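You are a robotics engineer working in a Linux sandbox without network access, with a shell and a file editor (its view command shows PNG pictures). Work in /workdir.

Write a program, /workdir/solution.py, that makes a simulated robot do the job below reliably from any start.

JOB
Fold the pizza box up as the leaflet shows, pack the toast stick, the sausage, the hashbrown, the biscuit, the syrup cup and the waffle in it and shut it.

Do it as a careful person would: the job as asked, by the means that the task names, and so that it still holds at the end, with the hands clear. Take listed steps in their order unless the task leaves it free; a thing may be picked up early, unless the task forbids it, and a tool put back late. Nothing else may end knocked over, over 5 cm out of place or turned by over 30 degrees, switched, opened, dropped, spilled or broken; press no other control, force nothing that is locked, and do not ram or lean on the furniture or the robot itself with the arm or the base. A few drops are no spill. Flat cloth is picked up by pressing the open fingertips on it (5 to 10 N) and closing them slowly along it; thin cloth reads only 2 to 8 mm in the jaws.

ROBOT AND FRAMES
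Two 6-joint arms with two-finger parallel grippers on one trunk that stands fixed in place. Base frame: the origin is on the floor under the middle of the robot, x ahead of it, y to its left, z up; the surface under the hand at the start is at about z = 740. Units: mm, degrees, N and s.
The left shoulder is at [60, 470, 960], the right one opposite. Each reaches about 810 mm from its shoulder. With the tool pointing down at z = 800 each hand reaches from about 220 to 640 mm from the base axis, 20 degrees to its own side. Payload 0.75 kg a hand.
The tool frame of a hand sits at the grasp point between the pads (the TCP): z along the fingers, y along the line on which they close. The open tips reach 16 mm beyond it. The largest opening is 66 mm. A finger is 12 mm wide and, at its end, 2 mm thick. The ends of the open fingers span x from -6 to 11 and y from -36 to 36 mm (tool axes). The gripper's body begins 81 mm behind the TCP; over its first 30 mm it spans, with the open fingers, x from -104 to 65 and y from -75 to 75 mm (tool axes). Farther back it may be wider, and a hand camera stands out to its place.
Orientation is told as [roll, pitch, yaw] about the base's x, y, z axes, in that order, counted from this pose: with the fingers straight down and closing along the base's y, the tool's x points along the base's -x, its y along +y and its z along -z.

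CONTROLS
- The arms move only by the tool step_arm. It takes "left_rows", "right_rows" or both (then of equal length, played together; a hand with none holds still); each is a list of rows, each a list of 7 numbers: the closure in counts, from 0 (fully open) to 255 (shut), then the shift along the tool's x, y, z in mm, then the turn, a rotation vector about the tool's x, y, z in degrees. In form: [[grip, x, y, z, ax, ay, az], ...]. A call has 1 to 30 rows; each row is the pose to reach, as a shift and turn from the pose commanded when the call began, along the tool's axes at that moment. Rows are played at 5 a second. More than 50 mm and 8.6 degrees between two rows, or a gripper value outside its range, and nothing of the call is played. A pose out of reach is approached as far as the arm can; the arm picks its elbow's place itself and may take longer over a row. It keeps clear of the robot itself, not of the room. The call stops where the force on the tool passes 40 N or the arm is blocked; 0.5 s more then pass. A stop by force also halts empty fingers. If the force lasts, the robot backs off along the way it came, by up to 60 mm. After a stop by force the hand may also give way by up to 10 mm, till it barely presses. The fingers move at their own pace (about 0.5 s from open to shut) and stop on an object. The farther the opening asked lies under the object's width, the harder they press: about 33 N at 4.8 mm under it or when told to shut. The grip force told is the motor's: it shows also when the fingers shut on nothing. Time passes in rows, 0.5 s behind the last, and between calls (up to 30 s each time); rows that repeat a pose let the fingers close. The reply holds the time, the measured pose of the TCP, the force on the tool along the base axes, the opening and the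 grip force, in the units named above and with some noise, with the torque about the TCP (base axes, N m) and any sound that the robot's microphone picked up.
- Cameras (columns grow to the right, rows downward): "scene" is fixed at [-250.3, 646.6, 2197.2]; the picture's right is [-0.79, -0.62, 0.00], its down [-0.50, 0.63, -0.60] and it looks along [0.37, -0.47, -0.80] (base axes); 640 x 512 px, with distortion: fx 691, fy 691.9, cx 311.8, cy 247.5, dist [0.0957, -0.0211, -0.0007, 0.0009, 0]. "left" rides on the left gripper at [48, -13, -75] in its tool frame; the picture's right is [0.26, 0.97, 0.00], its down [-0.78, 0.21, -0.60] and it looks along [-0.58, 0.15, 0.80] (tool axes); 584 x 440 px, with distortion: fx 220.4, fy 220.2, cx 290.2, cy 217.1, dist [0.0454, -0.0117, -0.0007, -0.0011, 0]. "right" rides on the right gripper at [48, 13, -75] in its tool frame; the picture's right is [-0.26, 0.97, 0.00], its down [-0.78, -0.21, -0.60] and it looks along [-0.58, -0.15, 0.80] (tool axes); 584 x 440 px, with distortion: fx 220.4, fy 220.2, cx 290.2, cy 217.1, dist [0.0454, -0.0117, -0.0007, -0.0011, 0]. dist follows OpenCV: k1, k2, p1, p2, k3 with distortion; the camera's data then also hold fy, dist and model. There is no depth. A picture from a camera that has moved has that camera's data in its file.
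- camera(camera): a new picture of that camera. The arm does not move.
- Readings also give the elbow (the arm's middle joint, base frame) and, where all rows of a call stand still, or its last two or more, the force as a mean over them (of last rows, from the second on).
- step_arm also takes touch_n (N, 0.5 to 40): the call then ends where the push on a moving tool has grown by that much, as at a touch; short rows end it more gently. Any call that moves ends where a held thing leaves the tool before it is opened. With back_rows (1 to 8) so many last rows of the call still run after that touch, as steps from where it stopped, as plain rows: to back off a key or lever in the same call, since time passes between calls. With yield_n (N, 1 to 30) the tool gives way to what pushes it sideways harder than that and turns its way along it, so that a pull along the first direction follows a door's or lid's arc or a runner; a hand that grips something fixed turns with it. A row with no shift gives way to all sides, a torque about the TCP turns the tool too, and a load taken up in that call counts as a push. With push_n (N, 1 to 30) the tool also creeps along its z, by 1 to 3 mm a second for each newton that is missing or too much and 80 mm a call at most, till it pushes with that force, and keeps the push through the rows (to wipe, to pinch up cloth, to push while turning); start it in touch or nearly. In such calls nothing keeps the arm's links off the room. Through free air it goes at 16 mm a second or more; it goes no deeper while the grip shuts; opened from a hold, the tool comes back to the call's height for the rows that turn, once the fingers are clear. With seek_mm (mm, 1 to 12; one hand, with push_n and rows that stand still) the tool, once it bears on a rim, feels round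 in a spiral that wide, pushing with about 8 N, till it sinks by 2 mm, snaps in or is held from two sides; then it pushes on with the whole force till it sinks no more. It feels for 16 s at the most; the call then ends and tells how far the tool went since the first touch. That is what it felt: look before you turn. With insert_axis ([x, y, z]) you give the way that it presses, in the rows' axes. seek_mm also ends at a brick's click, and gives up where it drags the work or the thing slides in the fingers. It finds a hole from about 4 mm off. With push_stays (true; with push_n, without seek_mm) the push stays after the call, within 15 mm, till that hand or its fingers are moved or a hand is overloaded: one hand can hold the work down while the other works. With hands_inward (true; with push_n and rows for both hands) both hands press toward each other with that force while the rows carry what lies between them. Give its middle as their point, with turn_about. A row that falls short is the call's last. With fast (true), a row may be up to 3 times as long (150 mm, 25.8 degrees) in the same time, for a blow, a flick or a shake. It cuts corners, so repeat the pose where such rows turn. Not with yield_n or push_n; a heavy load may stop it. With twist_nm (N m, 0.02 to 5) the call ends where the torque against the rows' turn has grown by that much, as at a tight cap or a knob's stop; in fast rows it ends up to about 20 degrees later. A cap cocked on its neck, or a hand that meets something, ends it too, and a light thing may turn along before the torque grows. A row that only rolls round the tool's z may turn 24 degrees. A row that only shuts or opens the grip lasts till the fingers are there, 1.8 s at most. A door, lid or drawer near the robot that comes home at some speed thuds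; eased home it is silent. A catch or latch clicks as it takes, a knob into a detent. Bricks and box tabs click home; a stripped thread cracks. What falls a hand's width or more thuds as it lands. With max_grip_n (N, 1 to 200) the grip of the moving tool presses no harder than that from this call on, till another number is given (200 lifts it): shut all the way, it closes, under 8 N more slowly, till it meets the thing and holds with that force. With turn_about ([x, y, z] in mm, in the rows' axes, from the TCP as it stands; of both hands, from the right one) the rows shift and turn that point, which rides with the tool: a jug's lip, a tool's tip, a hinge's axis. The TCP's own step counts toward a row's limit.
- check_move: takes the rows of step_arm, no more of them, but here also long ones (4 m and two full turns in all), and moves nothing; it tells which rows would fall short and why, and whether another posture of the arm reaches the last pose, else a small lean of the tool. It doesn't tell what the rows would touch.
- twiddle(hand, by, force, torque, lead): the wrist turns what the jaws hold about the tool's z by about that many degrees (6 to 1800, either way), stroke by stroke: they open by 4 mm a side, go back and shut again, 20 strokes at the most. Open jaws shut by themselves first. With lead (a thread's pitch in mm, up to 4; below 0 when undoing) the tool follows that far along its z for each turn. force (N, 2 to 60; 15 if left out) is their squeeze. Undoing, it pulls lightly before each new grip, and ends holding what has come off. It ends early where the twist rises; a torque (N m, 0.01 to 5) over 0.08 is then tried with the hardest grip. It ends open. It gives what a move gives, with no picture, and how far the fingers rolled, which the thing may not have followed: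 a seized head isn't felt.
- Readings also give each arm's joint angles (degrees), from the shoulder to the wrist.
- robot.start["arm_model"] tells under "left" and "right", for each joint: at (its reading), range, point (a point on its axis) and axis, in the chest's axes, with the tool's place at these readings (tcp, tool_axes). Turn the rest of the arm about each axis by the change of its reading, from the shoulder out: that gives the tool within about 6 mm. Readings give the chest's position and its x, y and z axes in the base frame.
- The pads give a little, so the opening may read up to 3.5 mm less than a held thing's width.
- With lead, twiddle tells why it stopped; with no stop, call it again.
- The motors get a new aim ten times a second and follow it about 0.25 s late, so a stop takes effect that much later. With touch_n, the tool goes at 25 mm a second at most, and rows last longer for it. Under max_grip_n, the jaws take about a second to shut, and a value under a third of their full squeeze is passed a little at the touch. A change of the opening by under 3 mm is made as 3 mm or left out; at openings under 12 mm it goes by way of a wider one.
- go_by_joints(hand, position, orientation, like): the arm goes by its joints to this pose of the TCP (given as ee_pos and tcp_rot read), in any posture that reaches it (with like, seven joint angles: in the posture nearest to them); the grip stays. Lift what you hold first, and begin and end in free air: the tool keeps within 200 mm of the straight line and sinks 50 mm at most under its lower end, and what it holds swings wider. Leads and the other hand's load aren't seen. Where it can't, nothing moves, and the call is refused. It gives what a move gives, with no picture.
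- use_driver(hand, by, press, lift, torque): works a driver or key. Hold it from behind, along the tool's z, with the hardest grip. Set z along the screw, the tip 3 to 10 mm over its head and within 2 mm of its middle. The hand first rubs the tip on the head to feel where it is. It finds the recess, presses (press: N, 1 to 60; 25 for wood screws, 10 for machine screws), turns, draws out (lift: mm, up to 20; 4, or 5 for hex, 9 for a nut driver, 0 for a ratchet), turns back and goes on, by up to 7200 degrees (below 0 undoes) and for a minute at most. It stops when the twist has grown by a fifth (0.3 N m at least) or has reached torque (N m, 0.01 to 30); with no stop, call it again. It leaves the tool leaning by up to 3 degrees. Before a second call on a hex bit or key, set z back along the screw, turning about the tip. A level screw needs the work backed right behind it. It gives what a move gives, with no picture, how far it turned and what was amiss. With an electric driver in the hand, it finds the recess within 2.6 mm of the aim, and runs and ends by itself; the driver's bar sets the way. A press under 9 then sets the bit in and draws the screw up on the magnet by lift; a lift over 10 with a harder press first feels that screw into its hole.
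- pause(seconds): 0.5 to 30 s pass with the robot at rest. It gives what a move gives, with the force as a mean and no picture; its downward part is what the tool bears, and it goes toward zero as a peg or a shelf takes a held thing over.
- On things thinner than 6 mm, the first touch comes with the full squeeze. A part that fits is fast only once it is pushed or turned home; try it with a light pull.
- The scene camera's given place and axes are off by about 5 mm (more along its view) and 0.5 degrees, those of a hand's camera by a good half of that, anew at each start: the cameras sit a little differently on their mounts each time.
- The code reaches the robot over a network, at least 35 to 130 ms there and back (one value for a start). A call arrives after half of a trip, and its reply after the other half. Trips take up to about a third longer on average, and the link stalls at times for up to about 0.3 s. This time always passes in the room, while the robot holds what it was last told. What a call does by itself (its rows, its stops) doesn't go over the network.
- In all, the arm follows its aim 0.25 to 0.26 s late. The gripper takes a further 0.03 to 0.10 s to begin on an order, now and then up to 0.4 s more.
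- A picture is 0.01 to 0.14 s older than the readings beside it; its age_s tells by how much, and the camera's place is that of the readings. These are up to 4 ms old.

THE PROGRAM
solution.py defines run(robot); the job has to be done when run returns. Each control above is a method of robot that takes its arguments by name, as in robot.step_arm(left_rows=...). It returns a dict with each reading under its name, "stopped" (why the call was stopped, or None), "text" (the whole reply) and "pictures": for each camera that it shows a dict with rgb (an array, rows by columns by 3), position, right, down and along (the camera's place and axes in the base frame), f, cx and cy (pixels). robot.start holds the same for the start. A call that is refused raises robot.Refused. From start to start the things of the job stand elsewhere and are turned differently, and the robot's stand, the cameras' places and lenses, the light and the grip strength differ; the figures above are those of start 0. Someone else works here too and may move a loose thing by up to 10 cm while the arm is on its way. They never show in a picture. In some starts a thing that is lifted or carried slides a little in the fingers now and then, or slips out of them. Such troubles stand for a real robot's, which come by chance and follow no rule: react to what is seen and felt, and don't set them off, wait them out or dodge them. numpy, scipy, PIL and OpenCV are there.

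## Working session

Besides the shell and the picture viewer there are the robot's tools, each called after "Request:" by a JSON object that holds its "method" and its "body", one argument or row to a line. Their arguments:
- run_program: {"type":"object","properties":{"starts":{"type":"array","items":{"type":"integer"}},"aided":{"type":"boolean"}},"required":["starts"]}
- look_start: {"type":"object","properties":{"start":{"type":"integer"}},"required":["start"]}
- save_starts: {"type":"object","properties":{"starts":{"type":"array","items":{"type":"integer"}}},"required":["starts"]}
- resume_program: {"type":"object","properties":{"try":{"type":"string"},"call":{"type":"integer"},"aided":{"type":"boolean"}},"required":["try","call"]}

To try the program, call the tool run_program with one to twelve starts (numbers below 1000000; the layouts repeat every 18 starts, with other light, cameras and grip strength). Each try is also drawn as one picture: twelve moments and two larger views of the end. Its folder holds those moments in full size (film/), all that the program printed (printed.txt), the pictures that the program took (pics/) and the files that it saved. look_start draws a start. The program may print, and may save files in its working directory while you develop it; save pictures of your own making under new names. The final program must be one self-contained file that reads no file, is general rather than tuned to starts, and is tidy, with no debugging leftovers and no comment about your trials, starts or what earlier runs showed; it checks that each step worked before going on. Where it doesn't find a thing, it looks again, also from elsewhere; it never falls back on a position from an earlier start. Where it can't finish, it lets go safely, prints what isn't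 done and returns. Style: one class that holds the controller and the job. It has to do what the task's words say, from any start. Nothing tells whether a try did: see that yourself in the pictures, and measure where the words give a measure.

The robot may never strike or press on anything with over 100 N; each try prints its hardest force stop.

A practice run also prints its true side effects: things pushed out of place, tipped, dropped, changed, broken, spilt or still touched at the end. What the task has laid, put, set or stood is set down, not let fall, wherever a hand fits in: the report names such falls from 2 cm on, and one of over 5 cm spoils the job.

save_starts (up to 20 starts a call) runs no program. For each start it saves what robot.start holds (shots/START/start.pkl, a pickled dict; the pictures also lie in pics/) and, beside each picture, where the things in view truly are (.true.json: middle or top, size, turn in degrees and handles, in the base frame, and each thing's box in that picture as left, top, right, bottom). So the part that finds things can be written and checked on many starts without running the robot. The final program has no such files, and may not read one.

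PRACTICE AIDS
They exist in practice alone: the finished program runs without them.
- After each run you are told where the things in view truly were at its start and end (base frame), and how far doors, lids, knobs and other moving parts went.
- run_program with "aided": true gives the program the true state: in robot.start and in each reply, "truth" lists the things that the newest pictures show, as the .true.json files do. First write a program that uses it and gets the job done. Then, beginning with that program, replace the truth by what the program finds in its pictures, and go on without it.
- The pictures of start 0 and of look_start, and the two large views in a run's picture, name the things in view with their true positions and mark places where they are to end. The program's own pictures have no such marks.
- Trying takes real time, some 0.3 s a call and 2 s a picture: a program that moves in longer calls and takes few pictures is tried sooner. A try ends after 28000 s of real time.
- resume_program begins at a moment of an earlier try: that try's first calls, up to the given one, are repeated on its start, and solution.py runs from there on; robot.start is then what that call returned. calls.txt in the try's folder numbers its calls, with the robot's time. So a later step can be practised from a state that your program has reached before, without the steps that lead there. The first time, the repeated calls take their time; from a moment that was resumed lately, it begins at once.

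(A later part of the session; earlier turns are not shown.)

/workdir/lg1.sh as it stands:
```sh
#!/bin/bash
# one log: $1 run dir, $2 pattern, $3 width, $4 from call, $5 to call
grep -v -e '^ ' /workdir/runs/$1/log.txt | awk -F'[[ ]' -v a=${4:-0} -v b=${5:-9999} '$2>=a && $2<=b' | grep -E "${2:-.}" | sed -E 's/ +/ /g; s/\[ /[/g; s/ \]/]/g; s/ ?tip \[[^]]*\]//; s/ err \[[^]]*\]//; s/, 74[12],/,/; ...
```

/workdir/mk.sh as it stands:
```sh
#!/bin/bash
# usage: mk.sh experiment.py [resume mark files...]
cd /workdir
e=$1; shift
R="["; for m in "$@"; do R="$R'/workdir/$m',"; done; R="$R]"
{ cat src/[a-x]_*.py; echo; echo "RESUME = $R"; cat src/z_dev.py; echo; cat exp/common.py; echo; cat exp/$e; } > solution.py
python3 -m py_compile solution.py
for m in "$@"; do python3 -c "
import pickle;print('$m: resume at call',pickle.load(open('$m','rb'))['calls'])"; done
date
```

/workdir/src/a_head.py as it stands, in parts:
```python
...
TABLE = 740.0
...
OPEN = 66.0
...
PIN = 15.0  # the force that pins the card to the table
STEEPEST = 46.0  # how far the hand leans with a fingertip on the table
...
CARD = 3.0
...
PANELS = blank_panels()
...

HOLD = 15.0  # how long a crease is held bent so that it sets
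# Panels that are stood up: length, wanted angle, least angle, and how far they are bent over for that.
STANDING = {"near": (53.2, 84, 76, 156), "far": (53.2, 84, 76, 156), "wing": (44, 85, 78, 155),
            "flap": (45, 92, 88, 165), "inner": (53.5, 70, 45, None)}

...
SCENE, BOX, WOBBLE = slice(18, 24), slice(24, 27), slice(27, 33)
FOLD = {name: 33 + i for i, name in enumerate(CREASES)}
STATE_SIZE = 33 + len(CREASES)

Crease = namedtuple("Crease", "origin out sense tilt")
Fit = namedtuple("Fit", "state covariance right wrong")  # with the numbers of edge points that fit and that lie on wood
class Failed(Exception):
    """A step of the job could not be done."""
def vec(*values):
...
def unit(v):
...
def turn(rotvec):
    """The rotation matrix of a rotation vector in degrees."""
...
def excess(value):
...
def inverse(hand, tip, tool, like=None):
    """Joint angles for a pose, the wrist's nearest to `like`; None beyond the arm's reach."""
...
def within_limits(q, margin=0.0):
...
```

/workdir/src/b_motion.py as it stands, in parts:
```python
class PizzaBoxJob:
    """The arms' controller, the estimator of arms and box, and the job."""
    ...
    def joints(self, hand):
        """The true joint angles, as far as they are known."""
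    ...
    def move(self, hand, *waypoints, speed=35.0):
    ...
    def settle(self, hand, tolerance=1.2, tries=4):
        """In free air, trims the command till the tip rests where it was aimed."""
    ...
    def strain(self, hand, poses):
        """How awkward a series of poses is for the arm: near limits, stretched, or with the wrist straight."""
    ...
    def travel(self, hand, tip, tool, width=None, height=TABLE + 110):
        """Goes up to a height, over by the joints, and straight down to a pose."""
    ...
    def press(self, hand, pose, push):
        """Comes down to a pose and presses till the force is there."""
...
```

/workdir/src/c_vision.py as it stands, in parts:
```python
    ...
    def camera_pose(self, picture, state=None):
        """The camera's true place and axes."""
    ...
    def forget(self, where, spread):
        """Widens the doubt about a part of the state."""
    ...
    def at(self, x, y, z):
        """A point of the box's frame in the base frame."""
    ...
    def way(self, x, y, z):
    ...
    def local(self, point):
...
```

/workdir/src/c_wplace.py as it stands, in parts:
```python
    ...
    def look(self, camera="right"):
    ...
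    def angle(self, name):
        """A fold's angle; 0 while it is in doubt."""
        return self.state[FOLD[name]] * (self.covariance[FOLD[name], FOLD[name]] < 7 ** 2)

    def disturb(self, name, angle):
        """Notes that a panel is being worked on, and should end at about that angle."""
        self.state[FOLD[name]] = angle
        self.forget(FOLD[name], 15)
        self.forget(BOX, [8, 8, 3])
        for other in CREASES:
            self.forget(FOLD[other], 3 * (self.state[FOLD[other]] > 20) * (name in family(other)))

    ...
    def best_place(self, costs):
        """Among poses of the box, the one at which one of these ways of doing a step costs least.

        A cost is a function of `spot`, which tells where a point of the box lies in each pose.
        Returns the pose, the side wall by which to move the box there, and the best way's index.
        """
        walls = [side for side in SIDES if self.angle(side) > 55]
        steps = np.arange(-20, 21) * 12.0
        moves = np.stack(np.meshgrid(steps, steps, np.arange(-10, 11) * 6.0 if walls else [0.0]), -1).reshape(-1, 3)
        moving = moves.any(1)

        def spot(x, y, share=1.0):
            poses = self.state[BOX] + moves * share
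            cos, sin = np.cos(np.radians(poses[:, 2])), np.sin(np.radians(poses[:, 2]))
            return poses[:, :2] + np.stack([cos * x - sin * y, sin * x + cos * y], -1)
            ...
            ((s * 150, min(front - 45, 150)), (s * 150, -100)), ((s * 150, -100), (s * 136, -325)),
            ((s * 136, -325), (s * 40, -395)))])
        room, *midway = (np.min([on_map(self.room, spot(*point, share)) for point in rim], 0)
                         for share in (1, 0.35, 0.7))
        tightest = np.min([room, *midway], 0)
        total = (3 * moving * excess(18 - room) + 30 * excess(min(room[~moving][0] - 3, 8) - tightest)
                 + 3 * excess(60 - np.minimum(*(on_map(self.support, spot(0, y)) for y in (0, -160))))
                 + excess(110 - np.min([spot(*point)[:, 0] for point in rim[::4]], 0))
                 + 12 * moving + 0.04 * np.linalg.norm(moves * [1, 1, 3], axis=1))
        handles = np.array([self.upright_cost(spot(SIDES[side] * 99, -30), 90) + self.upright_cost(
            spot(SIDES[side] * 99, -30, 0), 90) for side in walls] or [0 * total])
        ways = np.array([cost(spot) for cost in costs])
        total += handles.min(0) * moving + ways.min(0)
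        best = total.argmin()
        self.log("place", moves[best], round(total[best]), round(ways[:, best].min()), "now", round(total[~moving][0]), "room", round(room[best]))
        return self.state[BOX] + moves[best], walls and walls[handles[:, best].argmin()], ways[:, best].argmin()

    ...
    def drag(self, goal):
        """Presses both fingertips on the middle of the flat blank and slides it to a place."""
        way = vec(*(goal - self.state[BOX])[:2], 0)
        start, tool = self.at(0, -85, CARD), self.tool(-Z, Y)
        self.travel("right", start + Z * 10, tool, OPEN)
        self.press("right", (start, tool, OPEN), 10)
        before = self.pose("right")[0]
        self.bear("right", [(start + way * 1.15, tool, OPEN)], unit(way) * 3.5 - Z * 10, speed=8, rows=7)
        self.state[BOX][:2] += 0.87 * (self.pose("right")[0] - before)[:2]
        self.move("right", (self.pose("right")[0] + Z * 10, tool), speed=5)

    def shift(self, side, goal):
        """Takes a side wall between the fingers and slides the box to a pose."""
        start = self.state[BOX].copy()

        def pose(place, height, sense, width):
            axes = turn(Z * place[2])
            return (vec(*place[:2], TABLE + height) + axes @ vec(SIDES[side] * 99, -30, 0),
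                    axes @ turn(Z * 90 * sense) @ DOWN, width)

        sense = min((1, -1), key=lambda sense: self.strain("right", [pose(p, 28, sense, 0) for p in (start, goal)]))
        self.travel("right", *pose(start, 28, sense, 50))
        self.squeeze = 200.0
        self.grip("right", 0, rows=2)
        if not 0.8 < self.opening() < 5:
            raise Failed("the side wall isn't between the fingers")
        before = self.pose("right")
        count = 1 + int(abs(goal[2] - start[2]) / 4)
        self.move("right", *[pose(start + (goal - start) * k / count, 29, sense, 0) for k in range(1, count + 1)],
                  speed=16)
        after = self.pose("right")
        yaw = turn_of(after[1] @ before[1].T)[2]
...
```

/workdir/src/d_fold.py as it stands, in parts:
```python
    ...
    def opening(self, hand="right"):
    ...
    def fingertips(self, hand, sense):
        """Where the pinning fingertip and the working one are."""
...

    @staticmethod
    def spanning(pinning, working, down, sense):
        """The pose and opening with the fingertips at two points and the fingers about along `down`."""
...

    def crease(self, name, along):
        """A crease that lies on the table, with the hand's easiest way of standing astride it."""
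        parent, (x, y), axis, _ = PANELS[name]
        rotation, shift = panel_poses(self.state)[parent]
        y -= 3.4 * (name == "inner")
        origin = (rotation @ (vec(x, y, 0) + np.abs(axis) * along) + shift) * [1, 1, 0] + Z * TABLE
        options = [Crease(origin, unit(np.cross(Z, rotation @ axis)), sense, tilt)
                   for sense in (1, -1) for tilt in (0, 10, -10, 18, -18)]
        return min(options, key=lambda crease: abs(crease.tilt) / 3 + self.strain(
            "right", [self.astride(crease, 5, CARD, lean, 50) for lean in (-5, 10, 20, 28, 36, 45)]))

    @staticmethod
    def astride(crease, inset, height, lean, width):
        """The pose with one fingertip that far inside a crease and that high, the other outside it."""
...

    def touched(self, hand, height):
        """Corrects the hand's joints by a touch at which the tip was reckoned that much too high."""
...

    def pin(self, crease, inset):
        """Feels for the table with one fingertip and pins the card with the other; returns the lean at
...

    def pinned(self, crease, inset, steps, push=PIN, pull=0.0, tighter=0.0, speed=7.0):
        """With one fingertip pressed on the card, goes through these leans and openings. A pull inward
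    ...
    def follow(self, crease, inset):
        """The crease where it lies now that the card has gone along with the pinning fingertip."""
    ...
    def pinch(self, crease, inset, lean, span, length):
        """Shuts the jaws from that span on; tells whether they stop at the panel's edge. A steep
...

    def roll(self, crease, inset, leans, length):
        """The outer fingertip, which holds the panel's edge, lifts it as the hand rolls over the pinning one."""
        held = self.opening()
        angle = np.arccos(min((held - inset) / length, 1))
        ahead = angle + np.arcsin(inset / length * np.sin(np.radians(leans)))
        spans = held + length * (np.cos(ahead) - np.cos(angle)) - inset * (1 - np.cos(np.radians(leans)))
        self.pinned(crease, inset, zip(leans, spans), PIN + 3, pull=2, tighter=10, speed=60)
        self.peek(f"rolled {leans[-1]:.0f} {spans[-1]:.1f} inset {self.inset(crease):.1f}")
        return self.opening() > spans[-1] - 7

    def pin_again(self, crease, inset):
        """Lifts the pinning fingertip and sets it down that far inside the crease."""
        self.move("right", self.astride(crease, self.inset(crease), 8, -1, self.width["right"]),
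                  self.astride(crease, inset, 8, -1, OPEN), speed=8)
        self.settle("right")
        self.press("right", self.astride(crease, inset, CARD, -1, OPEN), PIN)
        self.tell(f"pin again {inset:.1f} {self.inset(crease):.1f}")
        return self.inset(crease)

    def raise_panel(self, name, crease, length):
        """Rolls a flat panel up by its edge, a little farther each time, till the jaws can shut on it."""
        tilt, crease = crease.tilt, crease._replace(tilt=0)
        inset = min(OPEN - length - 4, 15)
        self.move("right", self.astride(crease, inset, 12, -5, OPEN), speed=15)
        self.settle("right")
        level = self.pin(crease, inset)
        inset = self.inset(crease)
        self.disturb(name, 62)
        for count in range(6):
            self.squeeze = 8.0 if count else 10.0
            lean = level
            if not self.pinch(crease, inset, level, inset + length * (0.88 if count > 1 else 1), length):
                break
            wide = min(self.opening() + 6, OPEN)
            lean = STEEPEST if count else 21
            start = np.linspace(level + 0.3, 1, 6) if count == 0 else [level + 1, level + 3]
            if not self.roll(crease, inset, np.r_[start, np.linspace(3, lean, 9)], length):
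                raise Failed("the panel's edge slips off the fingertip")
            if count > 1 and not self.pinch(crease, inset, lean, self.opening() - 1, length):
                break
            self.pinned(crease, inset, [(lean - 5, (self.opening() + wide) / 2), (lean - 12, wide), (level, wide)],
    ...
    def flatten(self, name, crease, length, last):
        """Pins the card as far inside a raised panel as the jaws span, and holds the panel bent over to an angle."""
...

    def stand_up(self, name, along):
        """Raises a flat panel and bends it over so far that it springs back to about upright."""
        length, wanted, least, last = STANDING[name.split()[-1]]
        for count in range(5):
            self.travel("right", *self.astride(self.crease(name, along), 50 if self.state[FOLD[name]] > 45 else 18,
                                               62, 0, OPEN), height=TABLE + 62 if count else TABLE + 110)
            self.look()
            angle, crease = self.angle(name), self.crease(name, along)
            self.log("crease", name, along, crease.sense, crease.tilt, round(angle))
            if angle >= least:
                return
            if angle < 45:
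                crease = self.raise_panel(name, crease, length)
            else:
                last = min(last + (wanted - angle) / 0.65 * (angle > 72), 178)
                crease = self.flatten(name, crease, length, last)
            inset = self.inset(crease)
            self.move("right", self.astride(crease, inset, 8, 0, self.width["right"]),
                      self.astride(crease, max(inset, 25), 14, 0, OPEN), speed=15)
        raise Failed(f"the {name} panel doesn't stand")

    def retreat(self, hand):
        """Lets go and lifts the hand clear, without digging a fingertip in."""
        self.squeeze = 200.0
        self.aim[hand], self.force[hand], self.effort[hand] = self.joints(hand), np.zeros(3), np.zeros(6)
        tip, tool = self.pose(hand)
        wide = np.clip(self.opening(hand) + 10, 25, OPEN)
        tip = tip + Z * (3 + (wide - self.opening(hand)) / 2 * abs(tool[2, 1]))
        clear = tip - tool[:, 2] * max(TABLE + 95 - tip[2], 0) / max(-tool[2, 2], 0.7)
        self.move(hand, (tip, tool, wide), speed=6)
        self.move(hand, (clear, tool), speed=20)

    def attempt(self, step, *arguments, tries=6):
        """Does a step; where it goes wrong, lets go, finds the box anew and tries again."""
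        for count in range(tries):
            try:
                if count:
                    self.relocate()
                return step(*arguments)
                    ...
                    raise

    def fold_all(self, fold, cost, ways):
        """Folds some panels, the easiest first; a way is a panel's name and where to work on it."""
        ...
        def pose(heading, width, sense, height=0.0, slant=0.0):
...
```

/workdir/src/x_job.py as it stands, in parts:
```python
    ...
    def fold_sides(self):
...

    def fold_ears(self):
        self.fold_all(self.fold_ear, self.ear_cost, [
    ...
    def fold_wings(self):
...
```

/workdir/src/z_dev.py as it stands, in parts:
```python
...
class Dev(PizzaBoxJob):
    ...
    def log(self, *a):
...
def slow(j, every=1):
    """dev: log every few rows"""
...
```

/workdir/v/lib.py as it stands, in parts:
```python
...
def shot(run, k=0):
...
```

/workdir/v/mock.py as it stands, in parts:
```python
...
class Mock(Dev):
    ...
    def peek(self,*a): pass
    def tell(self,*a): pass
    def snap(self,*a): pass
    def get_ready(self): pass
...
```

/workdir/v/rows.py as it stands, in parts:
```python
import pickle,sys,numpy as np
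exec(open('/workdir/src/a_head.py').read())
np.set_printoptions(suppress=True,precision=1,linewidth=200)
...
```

View /workdir/v/a.png

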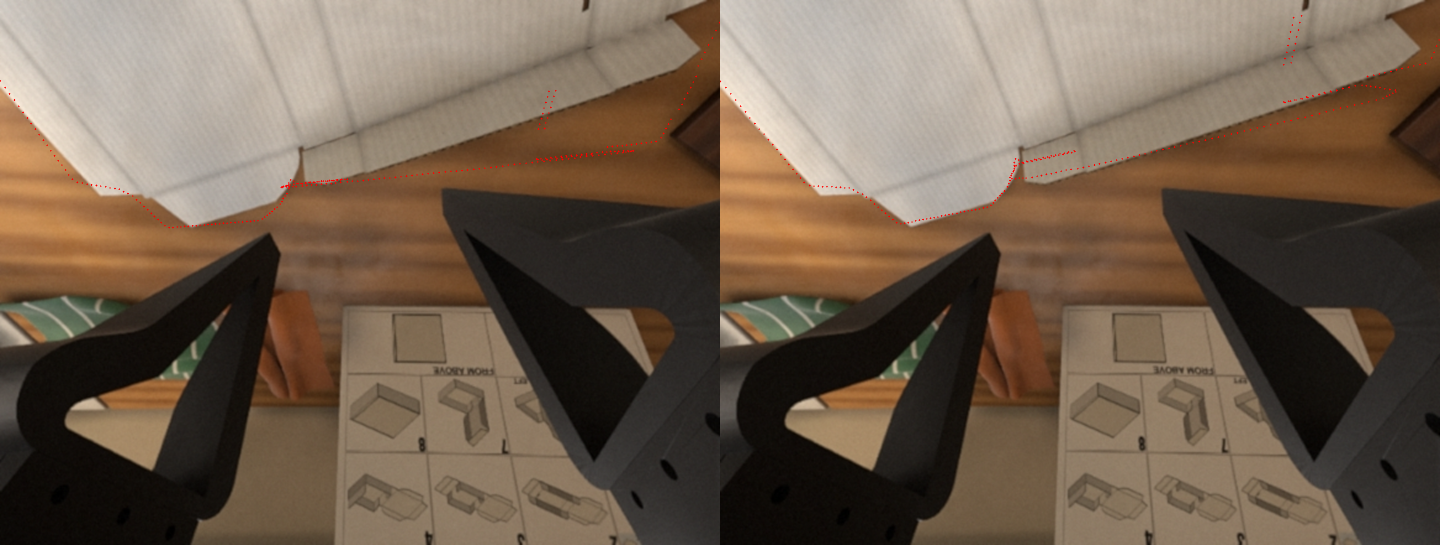

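```bash
cd /workdir; cat v/lib.py; python3 - <<'EOF'
exec(open('/workdir/v/lib.py').read())
for k in ('0061','0063'):
    j,p,t=shot('046_start8',k); print(j.state[BOX], t['pizza box']['centre'], j.local(j.camera_pose(p)[0]), np.sqrt(np.diag(j.covariance))[24:36], j.state[FOLD['far']])
EOF
./lg1.sh 046_start8 . 200 44 58
```

```text
import glob,pickle,sys,json,types
exec(''.join(open(f).read()+'\n' for f in sorted(glob.glob('/workdir/src/[a-x]_*.py'))))
np.set_printoptions(suppress=True, precision=2, linewidth=200)
def job_of(start):
    return PizzaBoxJob(types.SimpleNamespace(start=start))
def shot(run, k=0):
    f=sorted(glob.glob(f'/workdir/runs/{run}/shot*.pkl'))[k] if isinstance(k,int) else f'/workdir/runs/{run}/shot{k}.pkl'
    pic,state,cov,shift,truth,calls=pickle.load(open(f,'rb'))
    j=job_of({}); j.state,j.covariance,j.camera_shift=state,cov,shift
    return j,pic,truth
def truth_of(k):
    d=json.load(open(glob.glob(f'/workdir/shots/{k}/pics/*scene.true.json')[0]))
    return {t['name']:t for t in (d if isinstance(d,list) else d['things'])}
[ 344.27 -325.9    14.03] [259.0, -335.0, 741.0] [-38.68 -66.72 299.36] [14.5  14.6   5.02  0.61  0.65  0.61  0.17  0.18  0.15  0.    0.    0.  ] 62.0
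[ 344.27 -325.9    14.03] [259.0, -335.0, 741.0] [-38.37 -66.84 299.39] [61.73 61.75 14.87  0.7   0.7   0.7   0.2   0.2   0.2   0.    0.    0.  ] 62.0
44 pinch 62.5 inset 14.7 w 59.2 gf 5.1 F [0.9 0.2 20.2] (336,-329,14) far=22
45 rolled 46 47.0 inset 13.9 w 45.1 gf 5.1 F [4.5 0.5 15.5] (334,-330,14) far=69
46 pinch 44.1 inset 14.1 w 45.5 gf 5.2 F [4.7 0.6 19.1] (334,-330,14) far=70
53 pin again 16.0 15.6 w 64.4 gf 0.0 F [3.1 -0.1 13.] (333,-331,14) far=35
54 pinch 62.4 inset 14.6 w 54.0 gf 6.0 F [-2.2 0.7 21.9] (333,-331,14) far=35
55 pinch 53.0 inset 14.5 w 45.1 gf 0.5 F [0.5 -0.8 17.6] (333,-331,14) far=35
56 NOTE [stopped in row 13 (right hand): the held thing left the tool; 
57 rolled 46 30.3 inset 17.4 w 20.0 gf 0.6 F [2.5 0.9 11.5] (334,-331,14) far=109
57 RETRY fold_easiest the panels edge slips off the fingertip
```

```bash
cd /workdir; rm -rf src_old1; cp -r src src_old4; python3 - <<'EOF'
import re
p='src/d_fold.py'; s=open(p).read()
a=s.index("    def crease(self"); b=s.index("    @staticmethod\n    def astride")
s=s[:a]+'''    def crease(self, name, along):
        """A crease that lies on the table, with the hand's easiest way of standing astride it."""
        parent, (x, y), axis, _ = PANELS[name]
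        y -= 3.4 * (name == "inner")
        origin, out = self.at(*vec(x, y, 0) + np.abs(axis) * along), self.way(*np.cross(Z, axis))
        tilts = (0, 10, -10, 18, -18) if self.angle(name) > FLAT else (0,)
        options = [Crease(origin, out, sense, tilt, lean)
                   for sense in (1, -1) for tilt in tilts for lean in (STEEPEST, 36, 24)]
        return min(options, key=lambda crease: abs(crease.tilt) / 3 - 4 * crease.lean + self.strain(
            "right", [self.astride(crease, 5, CARD, lean, 50) for lean in np.linspace(-5, crease.lean, 7)]))

'''+s[b:]
a=s.index("    def touched"); b=s.index("    def pin(self")
s=s[:a]+s[b:]
a=s.index("    def roll(self"); b=s.index("    @staticmethod\n    def reaching")
s=s[:a]+'''    def roll(self, crease, inset, leans, length):
        """The outer fingertip, which holds the panel's edge, lifts it as the hand rolls over the pinning one."""
        held = self.opening()
        angle = np.arccos(min((held - inset) / length, 1))
        ahead = angle + np.arcsin(inset / length * np.sin(np.radians(leans)))
        spans = held + length * (np.cos(ahead) - np.cos(angle)) - inset * (1 - np.cos(np.radians(leans)))
        self.pinned(crease, inset, zip(leans, spans), PIN + 2, pull=2, tighter=10, speed=60)
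        self.peek(f"rolled {leans[-1]:.0f} {spans[-1]:.1f} inset {self.inset(crease):.1f}")

    def raise_panel(self, name, crease, length):
        """Takes a low panel's edge with one fingertip and rolls it up; one that gets steep is shut farther."""
        angle = self.angle(name)
        inset, level = min(OPEN - 4 - length * np.cos(np.radians(angle)), 16), -1.5
        self.move("right", self.astride(crease, inset, 12, level if angle > FLAT else -5, OPEN), speed=15)
        self.settle("right")
        if angle > FLAT:
            self.press("right", self.astride(crease, inset, CARD, level, OPEN), PIN)
        else:
            level = self.pin(crease, inset)
        inset = self.inset(crease)
        self.disturb(name, min(angle + 24, 60))
        self.squeeze = 8.5
        lean, steep = level, True
        if self.pinch(crease, inset, level, inset + length * np.cos(np.radians(angle)), length):
            held, lean = self.opening(), crease.lean
            start = [level + 1, level + 3]
            if angle <= FLAT:  # the fingertip holds best at the very foot of the edge
                self.pinned(crease, inset, [(level - 0.7, held), (level - 1.2, held)], tighter=3, pull=2, speed=60)
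                self.tell("seated %.2f" % np.subtract(*self.fingertips("right", crease.sense))[2])
                start = np.linspace(level - 0.8, 1, 6)
            self.roll(crease, inset, np.r_[start, np.linspace(3.5, lean, 12)], length)
            steep = angle > 15 and not self.pinch(crease, inset, lean, self.opening() - 1, length)
        if steep and angle > 15:
            self.squeeze = 12.0
            self.pinned(crease, inset, [(max(lean, 20), inset + 6), (crease.lean, 0.67 * inset + 2)], 12,
                        tighter=6, speed=4)
            self.peek("leant")
            self.pinned(crease, inset, [(crease.lean * 0.65, inset + 12), (0, inset + 32)], 8, speed=7)
        else:
            self.pinned(crease, inset, [(max(lean - 5, level), (self.opening() + OPEN) / 2),
                                        (max(lean - 12, level), OPEN), (level, OPEN)], 11, speed=60)
        return self.follow(crease, inset)

'''+s[b:]
a=s.index("    def stand_up"); b=s.index("    def attempt")
s=s[:a]+'''    def stand_up(self, name, along):
        """Raises a flat panel and bends it over so far that it springs back to about upright."""
        length, wanted, least, last = STANDING[name.split()[-1]]
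        for count in range(9):
            inset = 18 + 32 * (self.state[FOLD[name]] > 45)
            self.travel("right", *self.astride(self.crease(name, along), inset, 62, 0, OPEN),
                        height=TABLE + (62 if count else 110))
            self.look()
            angle, crease = self.angle(name), self.crease(name, along)
            self.log("crease", name, along, crease.sense, crease.tilt, crease.lean, round(angle))
            if angle >= least:
                return
            if angle < 45:
                crease = self.raise_panel(name, crease, length)
            else:
                last = min(last + (wanted - angle) / 0.65 * (angle > 72), 178)
                crease = self.flatten(name, crease, length, last)
            inset, width = self.inset(crease), self.width["right"]
            self.move("right", self.astride(crease, inset, 8, 0, width),
                      self.astride(crease, inset + (OPEN - width) / 2, 14, 0, OPEN), speed=15)
        raise Failed(f"the {name} panel doesn't stand")

    def retreat(self, hand):
        """Stops pressing, lets go, turns the hand upright over its lower fingertip and lifts it clear."""
        self.squeeze = 200.0
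        tip, tool = self.pose(hand)
        self.aim[hand], self.effort[hand], self.width[hand] = self.joints(hand), np.zeros(6), self.opening(hand)
        half = tool[:, 1] * np.copysign(0.5, tool[2, 1])
        lower, wide = tip - half * self.opening(hand) + Z * 4, np.clip(self.opening(hand) + 15, 30, OPEN)
        upright = turn(unit(np.cross(tool[:, 2], -Z)) * max(np.degrees(np.arccos(-tool[2, 2])) - 8, 0))
        if not within_limits(inverse(hand, tip + Z * 95, upright @ tool, like=self.aim[hand]), 2):
            upright = np.eye(3)
        self.move(hand, (tip + Z, tool), (tip + Z * 2.5, tool), (tip + Z * 4, tool), (lower + half * wide, tool, wide),
                  speed=4)
        tip = lower + upright @ half * wide
        self.move(hand, (tip, upright @ tool), (tip + Z * excess(TABLE + 95 - tip[2]), upright @ tool), speed=20)

'''+s[b:]
open(p,'w').write(s)

p='src/a_head.py'; s=open(p).read()
s=s.replace('"origin out sense tilt")','"origin out sense tilt lean")')
s=s.replace('"inner": (53.5, 70, 45, None)}','"inner": (53.5, 75, 58, 150)}')
s=s.replace('HOLD = 15.0 ','FLAT = 8.0  # a panel under this angle has no gap for a fingertip\nHOLD = 15.0 ')
open(p,'w').write(s)

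p='src/c_wplace.py'; s=open(p).read()
s=s.replace('''        """A fold's angle; 0 while it is in doubt."""
        return self.state[FOLD[name]] * (self.covariance[FOLD[name], FOLD[name]] < 7 ** 2)
''','''        """A fold's angle, the inner wall's with that of the wall's top; 0 while it is in doubt."""
        share = np.isin(np.arange(STATE_SIZE), [FOLD[name], FOLD["top" if name == "inner" else name]]) * 1.0
        return share @ self.state * (share @ self.covariance @ share < 7 ** 2)
''')
s=s.replace('''        self.state[FOLD[name]] = angle
        self.forget(FOLD[name], 15)
''','''        self.state[FOLD[name]] = angle
        self.forget(FOLD[name], 15)
        if name == "inner":
            self.state[[FOLD["top"], FOLD[name]]] = angle / 2
''')
s=s.replace("self.angle(side) > 55]","self.angle(side) > 66]")
s=s.replace('''            raise Failed("the side wall isn't between''','''            self.disturb(side, 60)
            raise Failed("the side wall isn't between''')
s=s.replace('''(start, tool, OPEN), 10)''','''(start, tool, OPEN), 7)''').replace("unit(way) * 3.5 - Z * 10","unit(way) * 2.5 - Z * 7")
s=s.replace("+ 12 * moving + 0.04","+ 16 * moving + 0.04")
open(p,'w').write(s)

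p='src/x_job.py'; s=open(p).read()
s=s.replace('''    def fold_ears(self):''','''    def bend_inner_wall(self):
        self.fold_all(self.stand_up, self.crease_cost, [("inner", 0)])

    def fold_ears(self):''')
open(p,'w').write(s)
EOF
cat > exp/e13.py <<'EOF'
def experiment(j):
    j.get_ready()
    j.fold_sides()
    def hook(name):
        if name == "ear" and not hasattr(j, "slowed"):
            j.slowed = True; slow(j, 2)
        if name == "ear end": j.__dict__.pop("send", None)
    j.hook = hook
    j.fold_ears()
    j.bend_inner_wall()
    j.fold_wings()
EOF
./mk.sh e13.py; sed -i 's/^    def tell(self,\*a): pass/    def tell(self,*a): pass\n    def angles(self): return {}/' v/mock.py; for k in 2 8 12; do python3 v/mock.py runs/044_start$k/mark_cal.pkl; done; grep -E "crease|RETRY" /tmp/mock/log.txt | cut -c1-100 | head -40
```

```text
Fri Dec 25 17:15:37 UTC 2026
calls 248 time 577
calls 252 time 582
calls 267 time 630
[25 52s] crease far 65 -1 0 46.0 0
[35 70s] crease far 65 -1 0 46.0 24
[43 85s] crease far 65 -1 0 46.0 48
[50 113s] crease far 65 -1 0 46.0 92
[56 130s] crease near 0 1 0 46.0 0
[66 148s] crease near 0 1 0 46.0 24
[74 164s] crease near 0 1 0 46.0 48
[81 191s] crease near 0 1 0 46.0 92
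[138 304s] crease inner 0 1 0 46.0 0
[148 323s] crease inner 0 1 0 46.0 24
[156 338s] crease inner 0 1 0 46.0 48
[163 365s] crease inner 0 1 0 46.0 88
[169 384s] crease near wing -225 -1 0 46.0 0
[179 402s] crease near wing -225 -1 10 46.0 24
[188 419s] crease near wing -225 -1 10 46.0 48
[195 447s] crease near wing -225 -1 10 46.0 91
[201 464s] crease far wing -225 1 0 46.0 0
[211 482s] crease far wing -225 1 -10 46.0 24
[220 499s] crease far wing -225 1 -10 46.0 48
[227 527s] crease far wing -225 1 -10 46.0 91
[240 566s] crease flap 0 1 0 46.0 0
[251 586s] crease flap 0 1 0 46.0 24
[260 602s] crease flap 0 1 0 46.0 48
[267 630s] crease flap 0 1 0 46.0 98
```

```bash
cd /workdir; python3 - <<'EOF'
p='src/d_fold.py'; s=open(p).read()
s=s.replace('''        options = [Crease(origin, out, sense, tilt, lean)
''','''        aside = np.cross(Z, out) * 19 * (name in ("inner", "flap"))  # centres the gripper's body between the walls
        options = [Crease(origin + aside * sense, out, sense, tilt, lean)
''')
open(p,'w').write(s)
EOF
python3 - <<'EOF'
exec(open('/workdir/v/lib.py').read())
c=Crease(np.zeros(3),Y,1,0,46); print(PizzaBoxJob.astride(c,0,0,0,10)[1][:,0], np.cross(Z,Y))
EOF
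./mk.sh e13.py
```

```text
[-1.  0.  0.] [-1.  0.  0.]
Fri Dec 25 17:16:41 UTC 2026
```

Request:
{"method": "run_program", "body": {
  "starts": [2,8,12],
  "aided": true
}}

```text
start 2: the program ran to its end; ended at 604 s after 296 calls; force stops 0; side effects: none; picture: runs/050_start2/film.png
truly, at the start (base frame, mm): pizza box middle [432.0, -237.0, 741.0], turned 166.0 degrees; toast stick middle [558.0, 60.0, 762.0], turned 71.0 degrees; pizza box inside top [432.0, -238.0, 743.0], turned 166.0 degrees; sausage middle [499.0, 72.0, 762.0], turned 66.0 degrees; hashbrown middle [412.0, 68.0, 760.0], turned 157.0 degrees; biscuit middle [444.0, 152.0, 764.0], turned 69.0 degrees; syrup cup middle [323.0, 102.0, 763.0], turned 69.0 degrees; waffle middle [362.0, 183.0, 760.0], turned 72.0 degrees; pizza box right front ear middle [343.0, -83.0, 741.0], turned to -0.0 degrees (shut 90.0, open 0.0); pizza box right side middle [313.0, -207.0, 741.0], turned to 0.0 degrees (shut 90.0, open 0.0); pizza box front wall middle [463.0, -112.0, 741.0], turned to -0.0 degrees (shut 90.0, open 0.0); pizza box wall top middle [470.0, -83.0, 741.0], turned to -0.0 degrees (shut 90.0, open 0.0); pizza box inner wall middle [477.0, -54.0, 741.0], turned to 0.0 degrees (shut 90.0, open 0.0); serving board middle [451.0, 101.0, 746.0], turned 69.0 degrees; pizza box right back ear middle [282.0, -331.0, 741.0], turned to 0.0 degrees (shut 90.0, open 0.0); pizza box left front ear middle [582.0, -142.0, 741.0], turned to -0.0 degrees (shut 90.0, open 0.0)
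truly, at the end (base frame, mm): pizza box middle [456.0, -233.0, 741.0], turned 125.0 degrees; toast stick middle [561.0, 64.0, 762.0], turned 72.0 degrees; pizza box inside top [455.0, -234.0, 743.0], turned 125.0 degrees; sausage middle [501.0, 75.0, 762.0], turned 67.0 degrees; hashbrown middle [414.0, 69.0, 760.0], turned 158.0 degrees; biscuit middle [445.0, 154.0, 764.0], turned 70.0 degrees; syrup cup middle [325.0, 102.0, 763.0], turned 70.0 degrees; waffle middle [363.0, 184.0, 760.0], turned 73.0 degrees; pizza box left back ear middle [411.0, -392.0, 767.0], turned to -0.8 degrees (shut 90.0, open 0.0); pizza box left side middle [516.0, -318.0, 767.0], turned to 74.2 degrees (shut 90.0, open 0.0); pizza box back wall middle [351.0, -307.0, 741.0], turned to 0.0 degrees (shut 90.0, open 0.0); pizza box right back ear middle [325.0, -231.0, 775.0], turned to 74.6 degrees (shut 90.0, open 0.0); pizza box left lid wing middle [312.0, -472.0, 742.0], turned to 0.2 degrees (shut 90.0, open 0.0); pizza box left front ear middle [589.0, -235.0, 775.0], turned to 71.0 degrees (shut 90.0, open 0.0); pizza box lid middle [250.0, -377.0, 741.0], turned to -0.0 degrees (shut 90.0, open 0.0); pizza box right side middle [396.0, -148.0, 767.0], turned to 73.5 degrees (shut 90.0, open 0.0)
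truly, parts that move: pizza box right front ear turns from 90 (shut) to 0 (open) degrees: -0 at the start, -12.4 to 140.5 on the way, 77.1 at the end; pizza box right side turns from 90 (shut) to 0 (open) degrees: 0 at the start, 0 to 140.6 on the way, 73.5 at the end; pizza box front wall turns from 90 (shut) to 0 (open) degrees: -0 at the start, -0.3 to 0.8 on the way, 0.1 at the end; pizza box wall top turns from 90 (shut) to 0 (open) degrees: -0 at the start, -0 to 0.7 on the way, 0.3 at the end; pizza box inner wall turns from 90 (shut) to 0 (open) degrees: 0 at the start, -0.1 to 0 on the way, -0.1 at the end; pizza box right back ear turns from 90 (shut) to 0 (open) degrees: 0 at the start, -12.4 to 137.9 on the way, 74.6 at the end; pizza box left front ear turns from 90 (shut) to 0 (open) degrees: -0 at the start, -4.2 to 136.7 on the way, 71 at the end; pizza box lid flap turns from 90 (shut) to 0 (open) degrees: 0 at the start, 0 to 0 on the way, 0 at the end
.py", line 730, in observe
    raise Failed("the box isn't where it was")
<run_path>.Failed: the box isn't where it was

start 8: the program ran to its end; ended at 713 s after 349 calls; force stops 0; side effects: none; picture: runs/050_start8/film.png
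truly, at the start (base frame, mm): pizza box middle [347.0, -325.0, 741.0], turned -166.0 degrees; toast stick middle [320.0, -27.0, 762.0], turned -24.0 degrees; pizza box inside top [347.0, -327.0, 743.0], turned -166.0 degrees; sausage middle [338.0, 32.0, 762.0], turned -29.0 degrees; hashbrown middle [342.0, 119.0, 760.0], turned 62.0 degrees; biscuit middle [423.0, 79.0, 764.0], turned -26.0 degrees; syrup cup middle [384.0, 204.0, 763.0], turned -26.0 degrees; waffle middle [461.0, 157.0, 760.0], turned -23.0 degrees; serving board middle [371.0, 76.0, 746.0], turned -26.0 degrees; pizza box wall top middle [309.0, -172.0, 741.0], turned to -0.0 degrees (shut 90.0, open 0.0); pizza box front wall middle [316.0, -201.0, 741.0], turned to -0.0 degrees (shut 90.0, open 0.0); pizza box inner wall middle [302.0, -143.0, 741.0], turned to 0.0 degrees (shut 90.0, open 0.0); pizza box right front ear middle [197.0, -231.0, 741.0], turned to -0.0 degrees (shut 90.0, open 0.0); pizza box left front ear middle [436.0, -172.0, 741.0], turned to -0.0 degrees (shut 90.0, open 0.0); pizza box right side middle [227.0, -355.0, 741.0], turned to 0.0 degrees (shut 90.0, open 0.0); pizza box left side middle [466.0, -296.0, 741.0], turned to 0.0 degrees (shut 90.0, open 0.0)
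truly, at the end (base frame, mm): pizza box middle [333.0, -444.0, 741.0], turned -155.0 degrees; toast stick middle [321.0, -27.0, 762.0], turned -24.0 degrees; pizza box inside top [334.0, -445.0, 743.0], turned -155.0 degrees; sausage middle [338.0, 32.0, 762.0], turned -29.0 degrees; hashbrown middle [342.0, 119.0, 760.0], turned 62.0 degrees; biscuit middle [423.0, 79.0, 764.0], turned -26.0 degrees; syrup cup middle [384.0, 204.0, 763.0], turned -26.0 degrees; waffle middle [461.0, 157.0, 760.0], turned -23.0 degrees; pizza box left lid wing middle [543.0, -627.0, 742.0], turned to 0.1 degrees (shut 90.0, open 0.0); pizza box lid middle [439.0, -672.0, 741.0], turned to -0.0 degrees (shut 90.0, open 0.0); pizza box lid flap middle [489.0, -779.0, 742.0], turned to 0.0 degrees (shut 90.0, open 0.0); pizza box left back ear middle [442.0, -509.0, 771.0], turned to 77.3 degrees (shut 90.0, open 0.0); pizza box back wall middle [387.0, -560.0, 741.0], turned to -0.0 degrees (shut 90.0, open 0.0); orange napkin middle [720.0, -536.0, 747.0], its own corners [[588.0, -576.0, 741.0], [845.0, -585.0, 741.0], [851.0, -452.0, 741.0], [589.0, -478.0, 741.0]], 46% lying open; striped towel middle [709.0, -773.0, 745.0], its own corners [[633.0, -630.0, 741.0], [624.0, -913.0, 741.0], [826.0, -914.0, 741.0], [804.0, -629.0, 741.0]], 48% lying open; pizza box right lid wing middle [338.0, -722.0, 742.0], turned to 0.9 degrees (shut 90.0, open 0.0)
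truly, parts that move: pizza box wall top turns from 90 (shut) to 0 (open) degrees: -0 at the start, -0.6 to 13.1 on the way, 1.5 at the end; pizza box front wall turns from 90 (shut) to 0 (open) degrees: -0 at the start, -1.5 to 1.7 on the way, 0.7 at the end; pizza box inner wall turns from 90 (shut) to 0 (open) degrees: 0 at the start, -0.5 to 130.5 on the way, 103.8 at the end; pizza box right front ear turns from 90 (shut) to 0 (open) degrees: -0 at the start, -26 to 135.3 on the way, 73.9 at the end; pizza box left front ear turns from 90 (shut) to 0 (open) degrees: -0 at the start, -7.7 to 136.3 on the way, 72.7 at the end; pizza box right side turns from 90 (shut) to 0 (open) degrees: 0 at the start, 0 to 147 on the way, 79.7 at the end; pizza box left side turns from 90 (shut) to 0 (open) degrees: 0 at the start, 0 to 139.7 on the way, 83.4 at the end; pizza box right lid wing turns from 90 (shut) to 0 (open) degrees: 0 at the start, 0 to 1 on the way, 0.9 at the end
.py", line 730, in observe
    raise Failed("the box isn't where it was")
<run_path>.Failed: the box isn't where it was

start 12: the program ran to its end; ended at 1033 s after 483 calls; force stops 0; side effects: none; picture: runs/050_start12/film.png
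truly, at the start (base frame, mm): pizza box middle [543.0, -251.0, 741.0], turned -175.0 degrees; toast stick middle [453.0, 91.0, 762.0], turned -35.0 degrees; pizza box inside top [543.0, -253.0, 743.0], turned -175.0 degrees; sausage middle [481.0, 145.0, 762.0], turned -40.0 degrees; hashbrown middle [501.0, 230.0, 760.0], turned 51.0 degrees; biscuit middle [573.0, 176.0, 764.0], turned -37.0 degrees; syrup cup middle [558.0, 306.0, 763.0], turned -37.0 degrees; waffle middle [625.0, 246.0, 760.0], turned -34.0 degrees; pizza box right front ear middle [410.0, -134.0, 741.0], turned to -0.0 degrees (shut 90.0, open 0.0); serving board middle [522.0, 183.0, 746.0], turned -37.0 degrees; pizza box inner wall middle [528.0, -64.0, 741.0], turned to -0.0 degrees (shut 90.0, open 0.0); pizza box wall top middle [531.0, -94.0, 741.0], turned to -0.0 degrees (shut 90.0, open 0.0); pizza box front wall middle [533.0, -123.0, 741.0], turned to -0.0 degrees (shut 90.0, open 0.0); pizza box right side middle [420.0, -261.0, 741.0], turned to 0.0 degrees (shut 90.0, open 0.0); pizza box left front ear middle [656.0, -114.0, 741.0], turned to -0.0 degrees (shut 90.0, open 0.0); pizza box right back ear middle [431.0, -388.0, 741.0], turned to 0.0 degrees (shut 90.0, open 0.0)
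truly, at the end (base frame, mm): pizza box middle [514.0, -672.0, 742.0], turned -4.0 degrees; toast stick middle [453.0, 91.0, 762.0], turned -35.0 degrees; pizza box inside top [514.0, -670.0, 743.0], turned -4.0 degrees; sausage middle [481.0, 145.0, 762.0], turned -40.0 degrees; hashbrown middle [501.0, 230.0, 760.0], turned 51.0 degrees; biscuit middle [573.0, 176.0, 764.0], turned -37.0 degrees; syrup cup middle [558.0, 306.0, 763.0], turned -37.0 degrees; waffle middle [625.0, 246.0, 760.0], turned -34.0 degrees; pizza box lid flap middle [535.0, -328.0, 763.0], turned to 96.7 degrees (shut 90.0, open 0.0); pizza box lid middle [529.0, -421.0, 741.0], turned to 0.0 degrees (shut 90.0, open 0.0); pizza box left lid wing middle [442.0, -412.0, 762.0], turned to 101.7 degrees (shut 90.0, open 0.0); pizza box right lid wing middle [617.0, -423.0, 762.0], turned to 100.2 degrees (shut 90.0, open 0.0); pizza box back wall middle [522.0, -544.0, 742.0], turned to -0.0 degrees (shut 90.0, open 0.0); pizza box left back ear middle [450.0, -561.0, 770.0], turned to 73.9 degrees (shut 90.0, open 0.0); pizza box right back ear middle [592.0, -569.0, 771.0], turned to 72.0 degrees (shut 90.0, open 0.0); pizza box left side middle [416.0, -666.0, 768.0], turned to 86.0 degrees (shut 90.0, open 0.0)
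truly, parts that move: pizza box right front ear turns from 90 (shut) to 0 (open) degrees: -0 at the start, -8.5 to 147 on the way, 77.5 at the end; pizza box inner wall turns from 90 (shut) to 0 (open) degrees: -0 at the start, -0.4 to 84.6 on the way, 66.9 at the end; pizza box wall top turns from 90 (shut) to 0 (open) degrees: -0 at the start, -0 to 44.7 on the way, 27.2 at the end; pizza box front wall turns from 90 (shut) to 0 (open) degrees: -0 at the start, -0.2 to 3.7 on the way, 0.7 at the end; pizza box right side turns from 90 (shut) to 0 (open) degrees: 0 at the start, 0 to 138.8 on the way, 82.8 at the end; pizza box left front ear turns from 90 (shut) to 0 (open) degrees: -0 at the start, -17 to 140 on the way, 77.4 at the end; pizza box right back ear turns from 90 (shut) to 0 (open) degrees: 0 at the start, -8.5 to 138.6 on the way, 72 at the end; pizza box lid turns from 90 (shut) to 0 (open) degrees: 0 at the start, -0.3 to 0.1 on the way, 0 at the end
```

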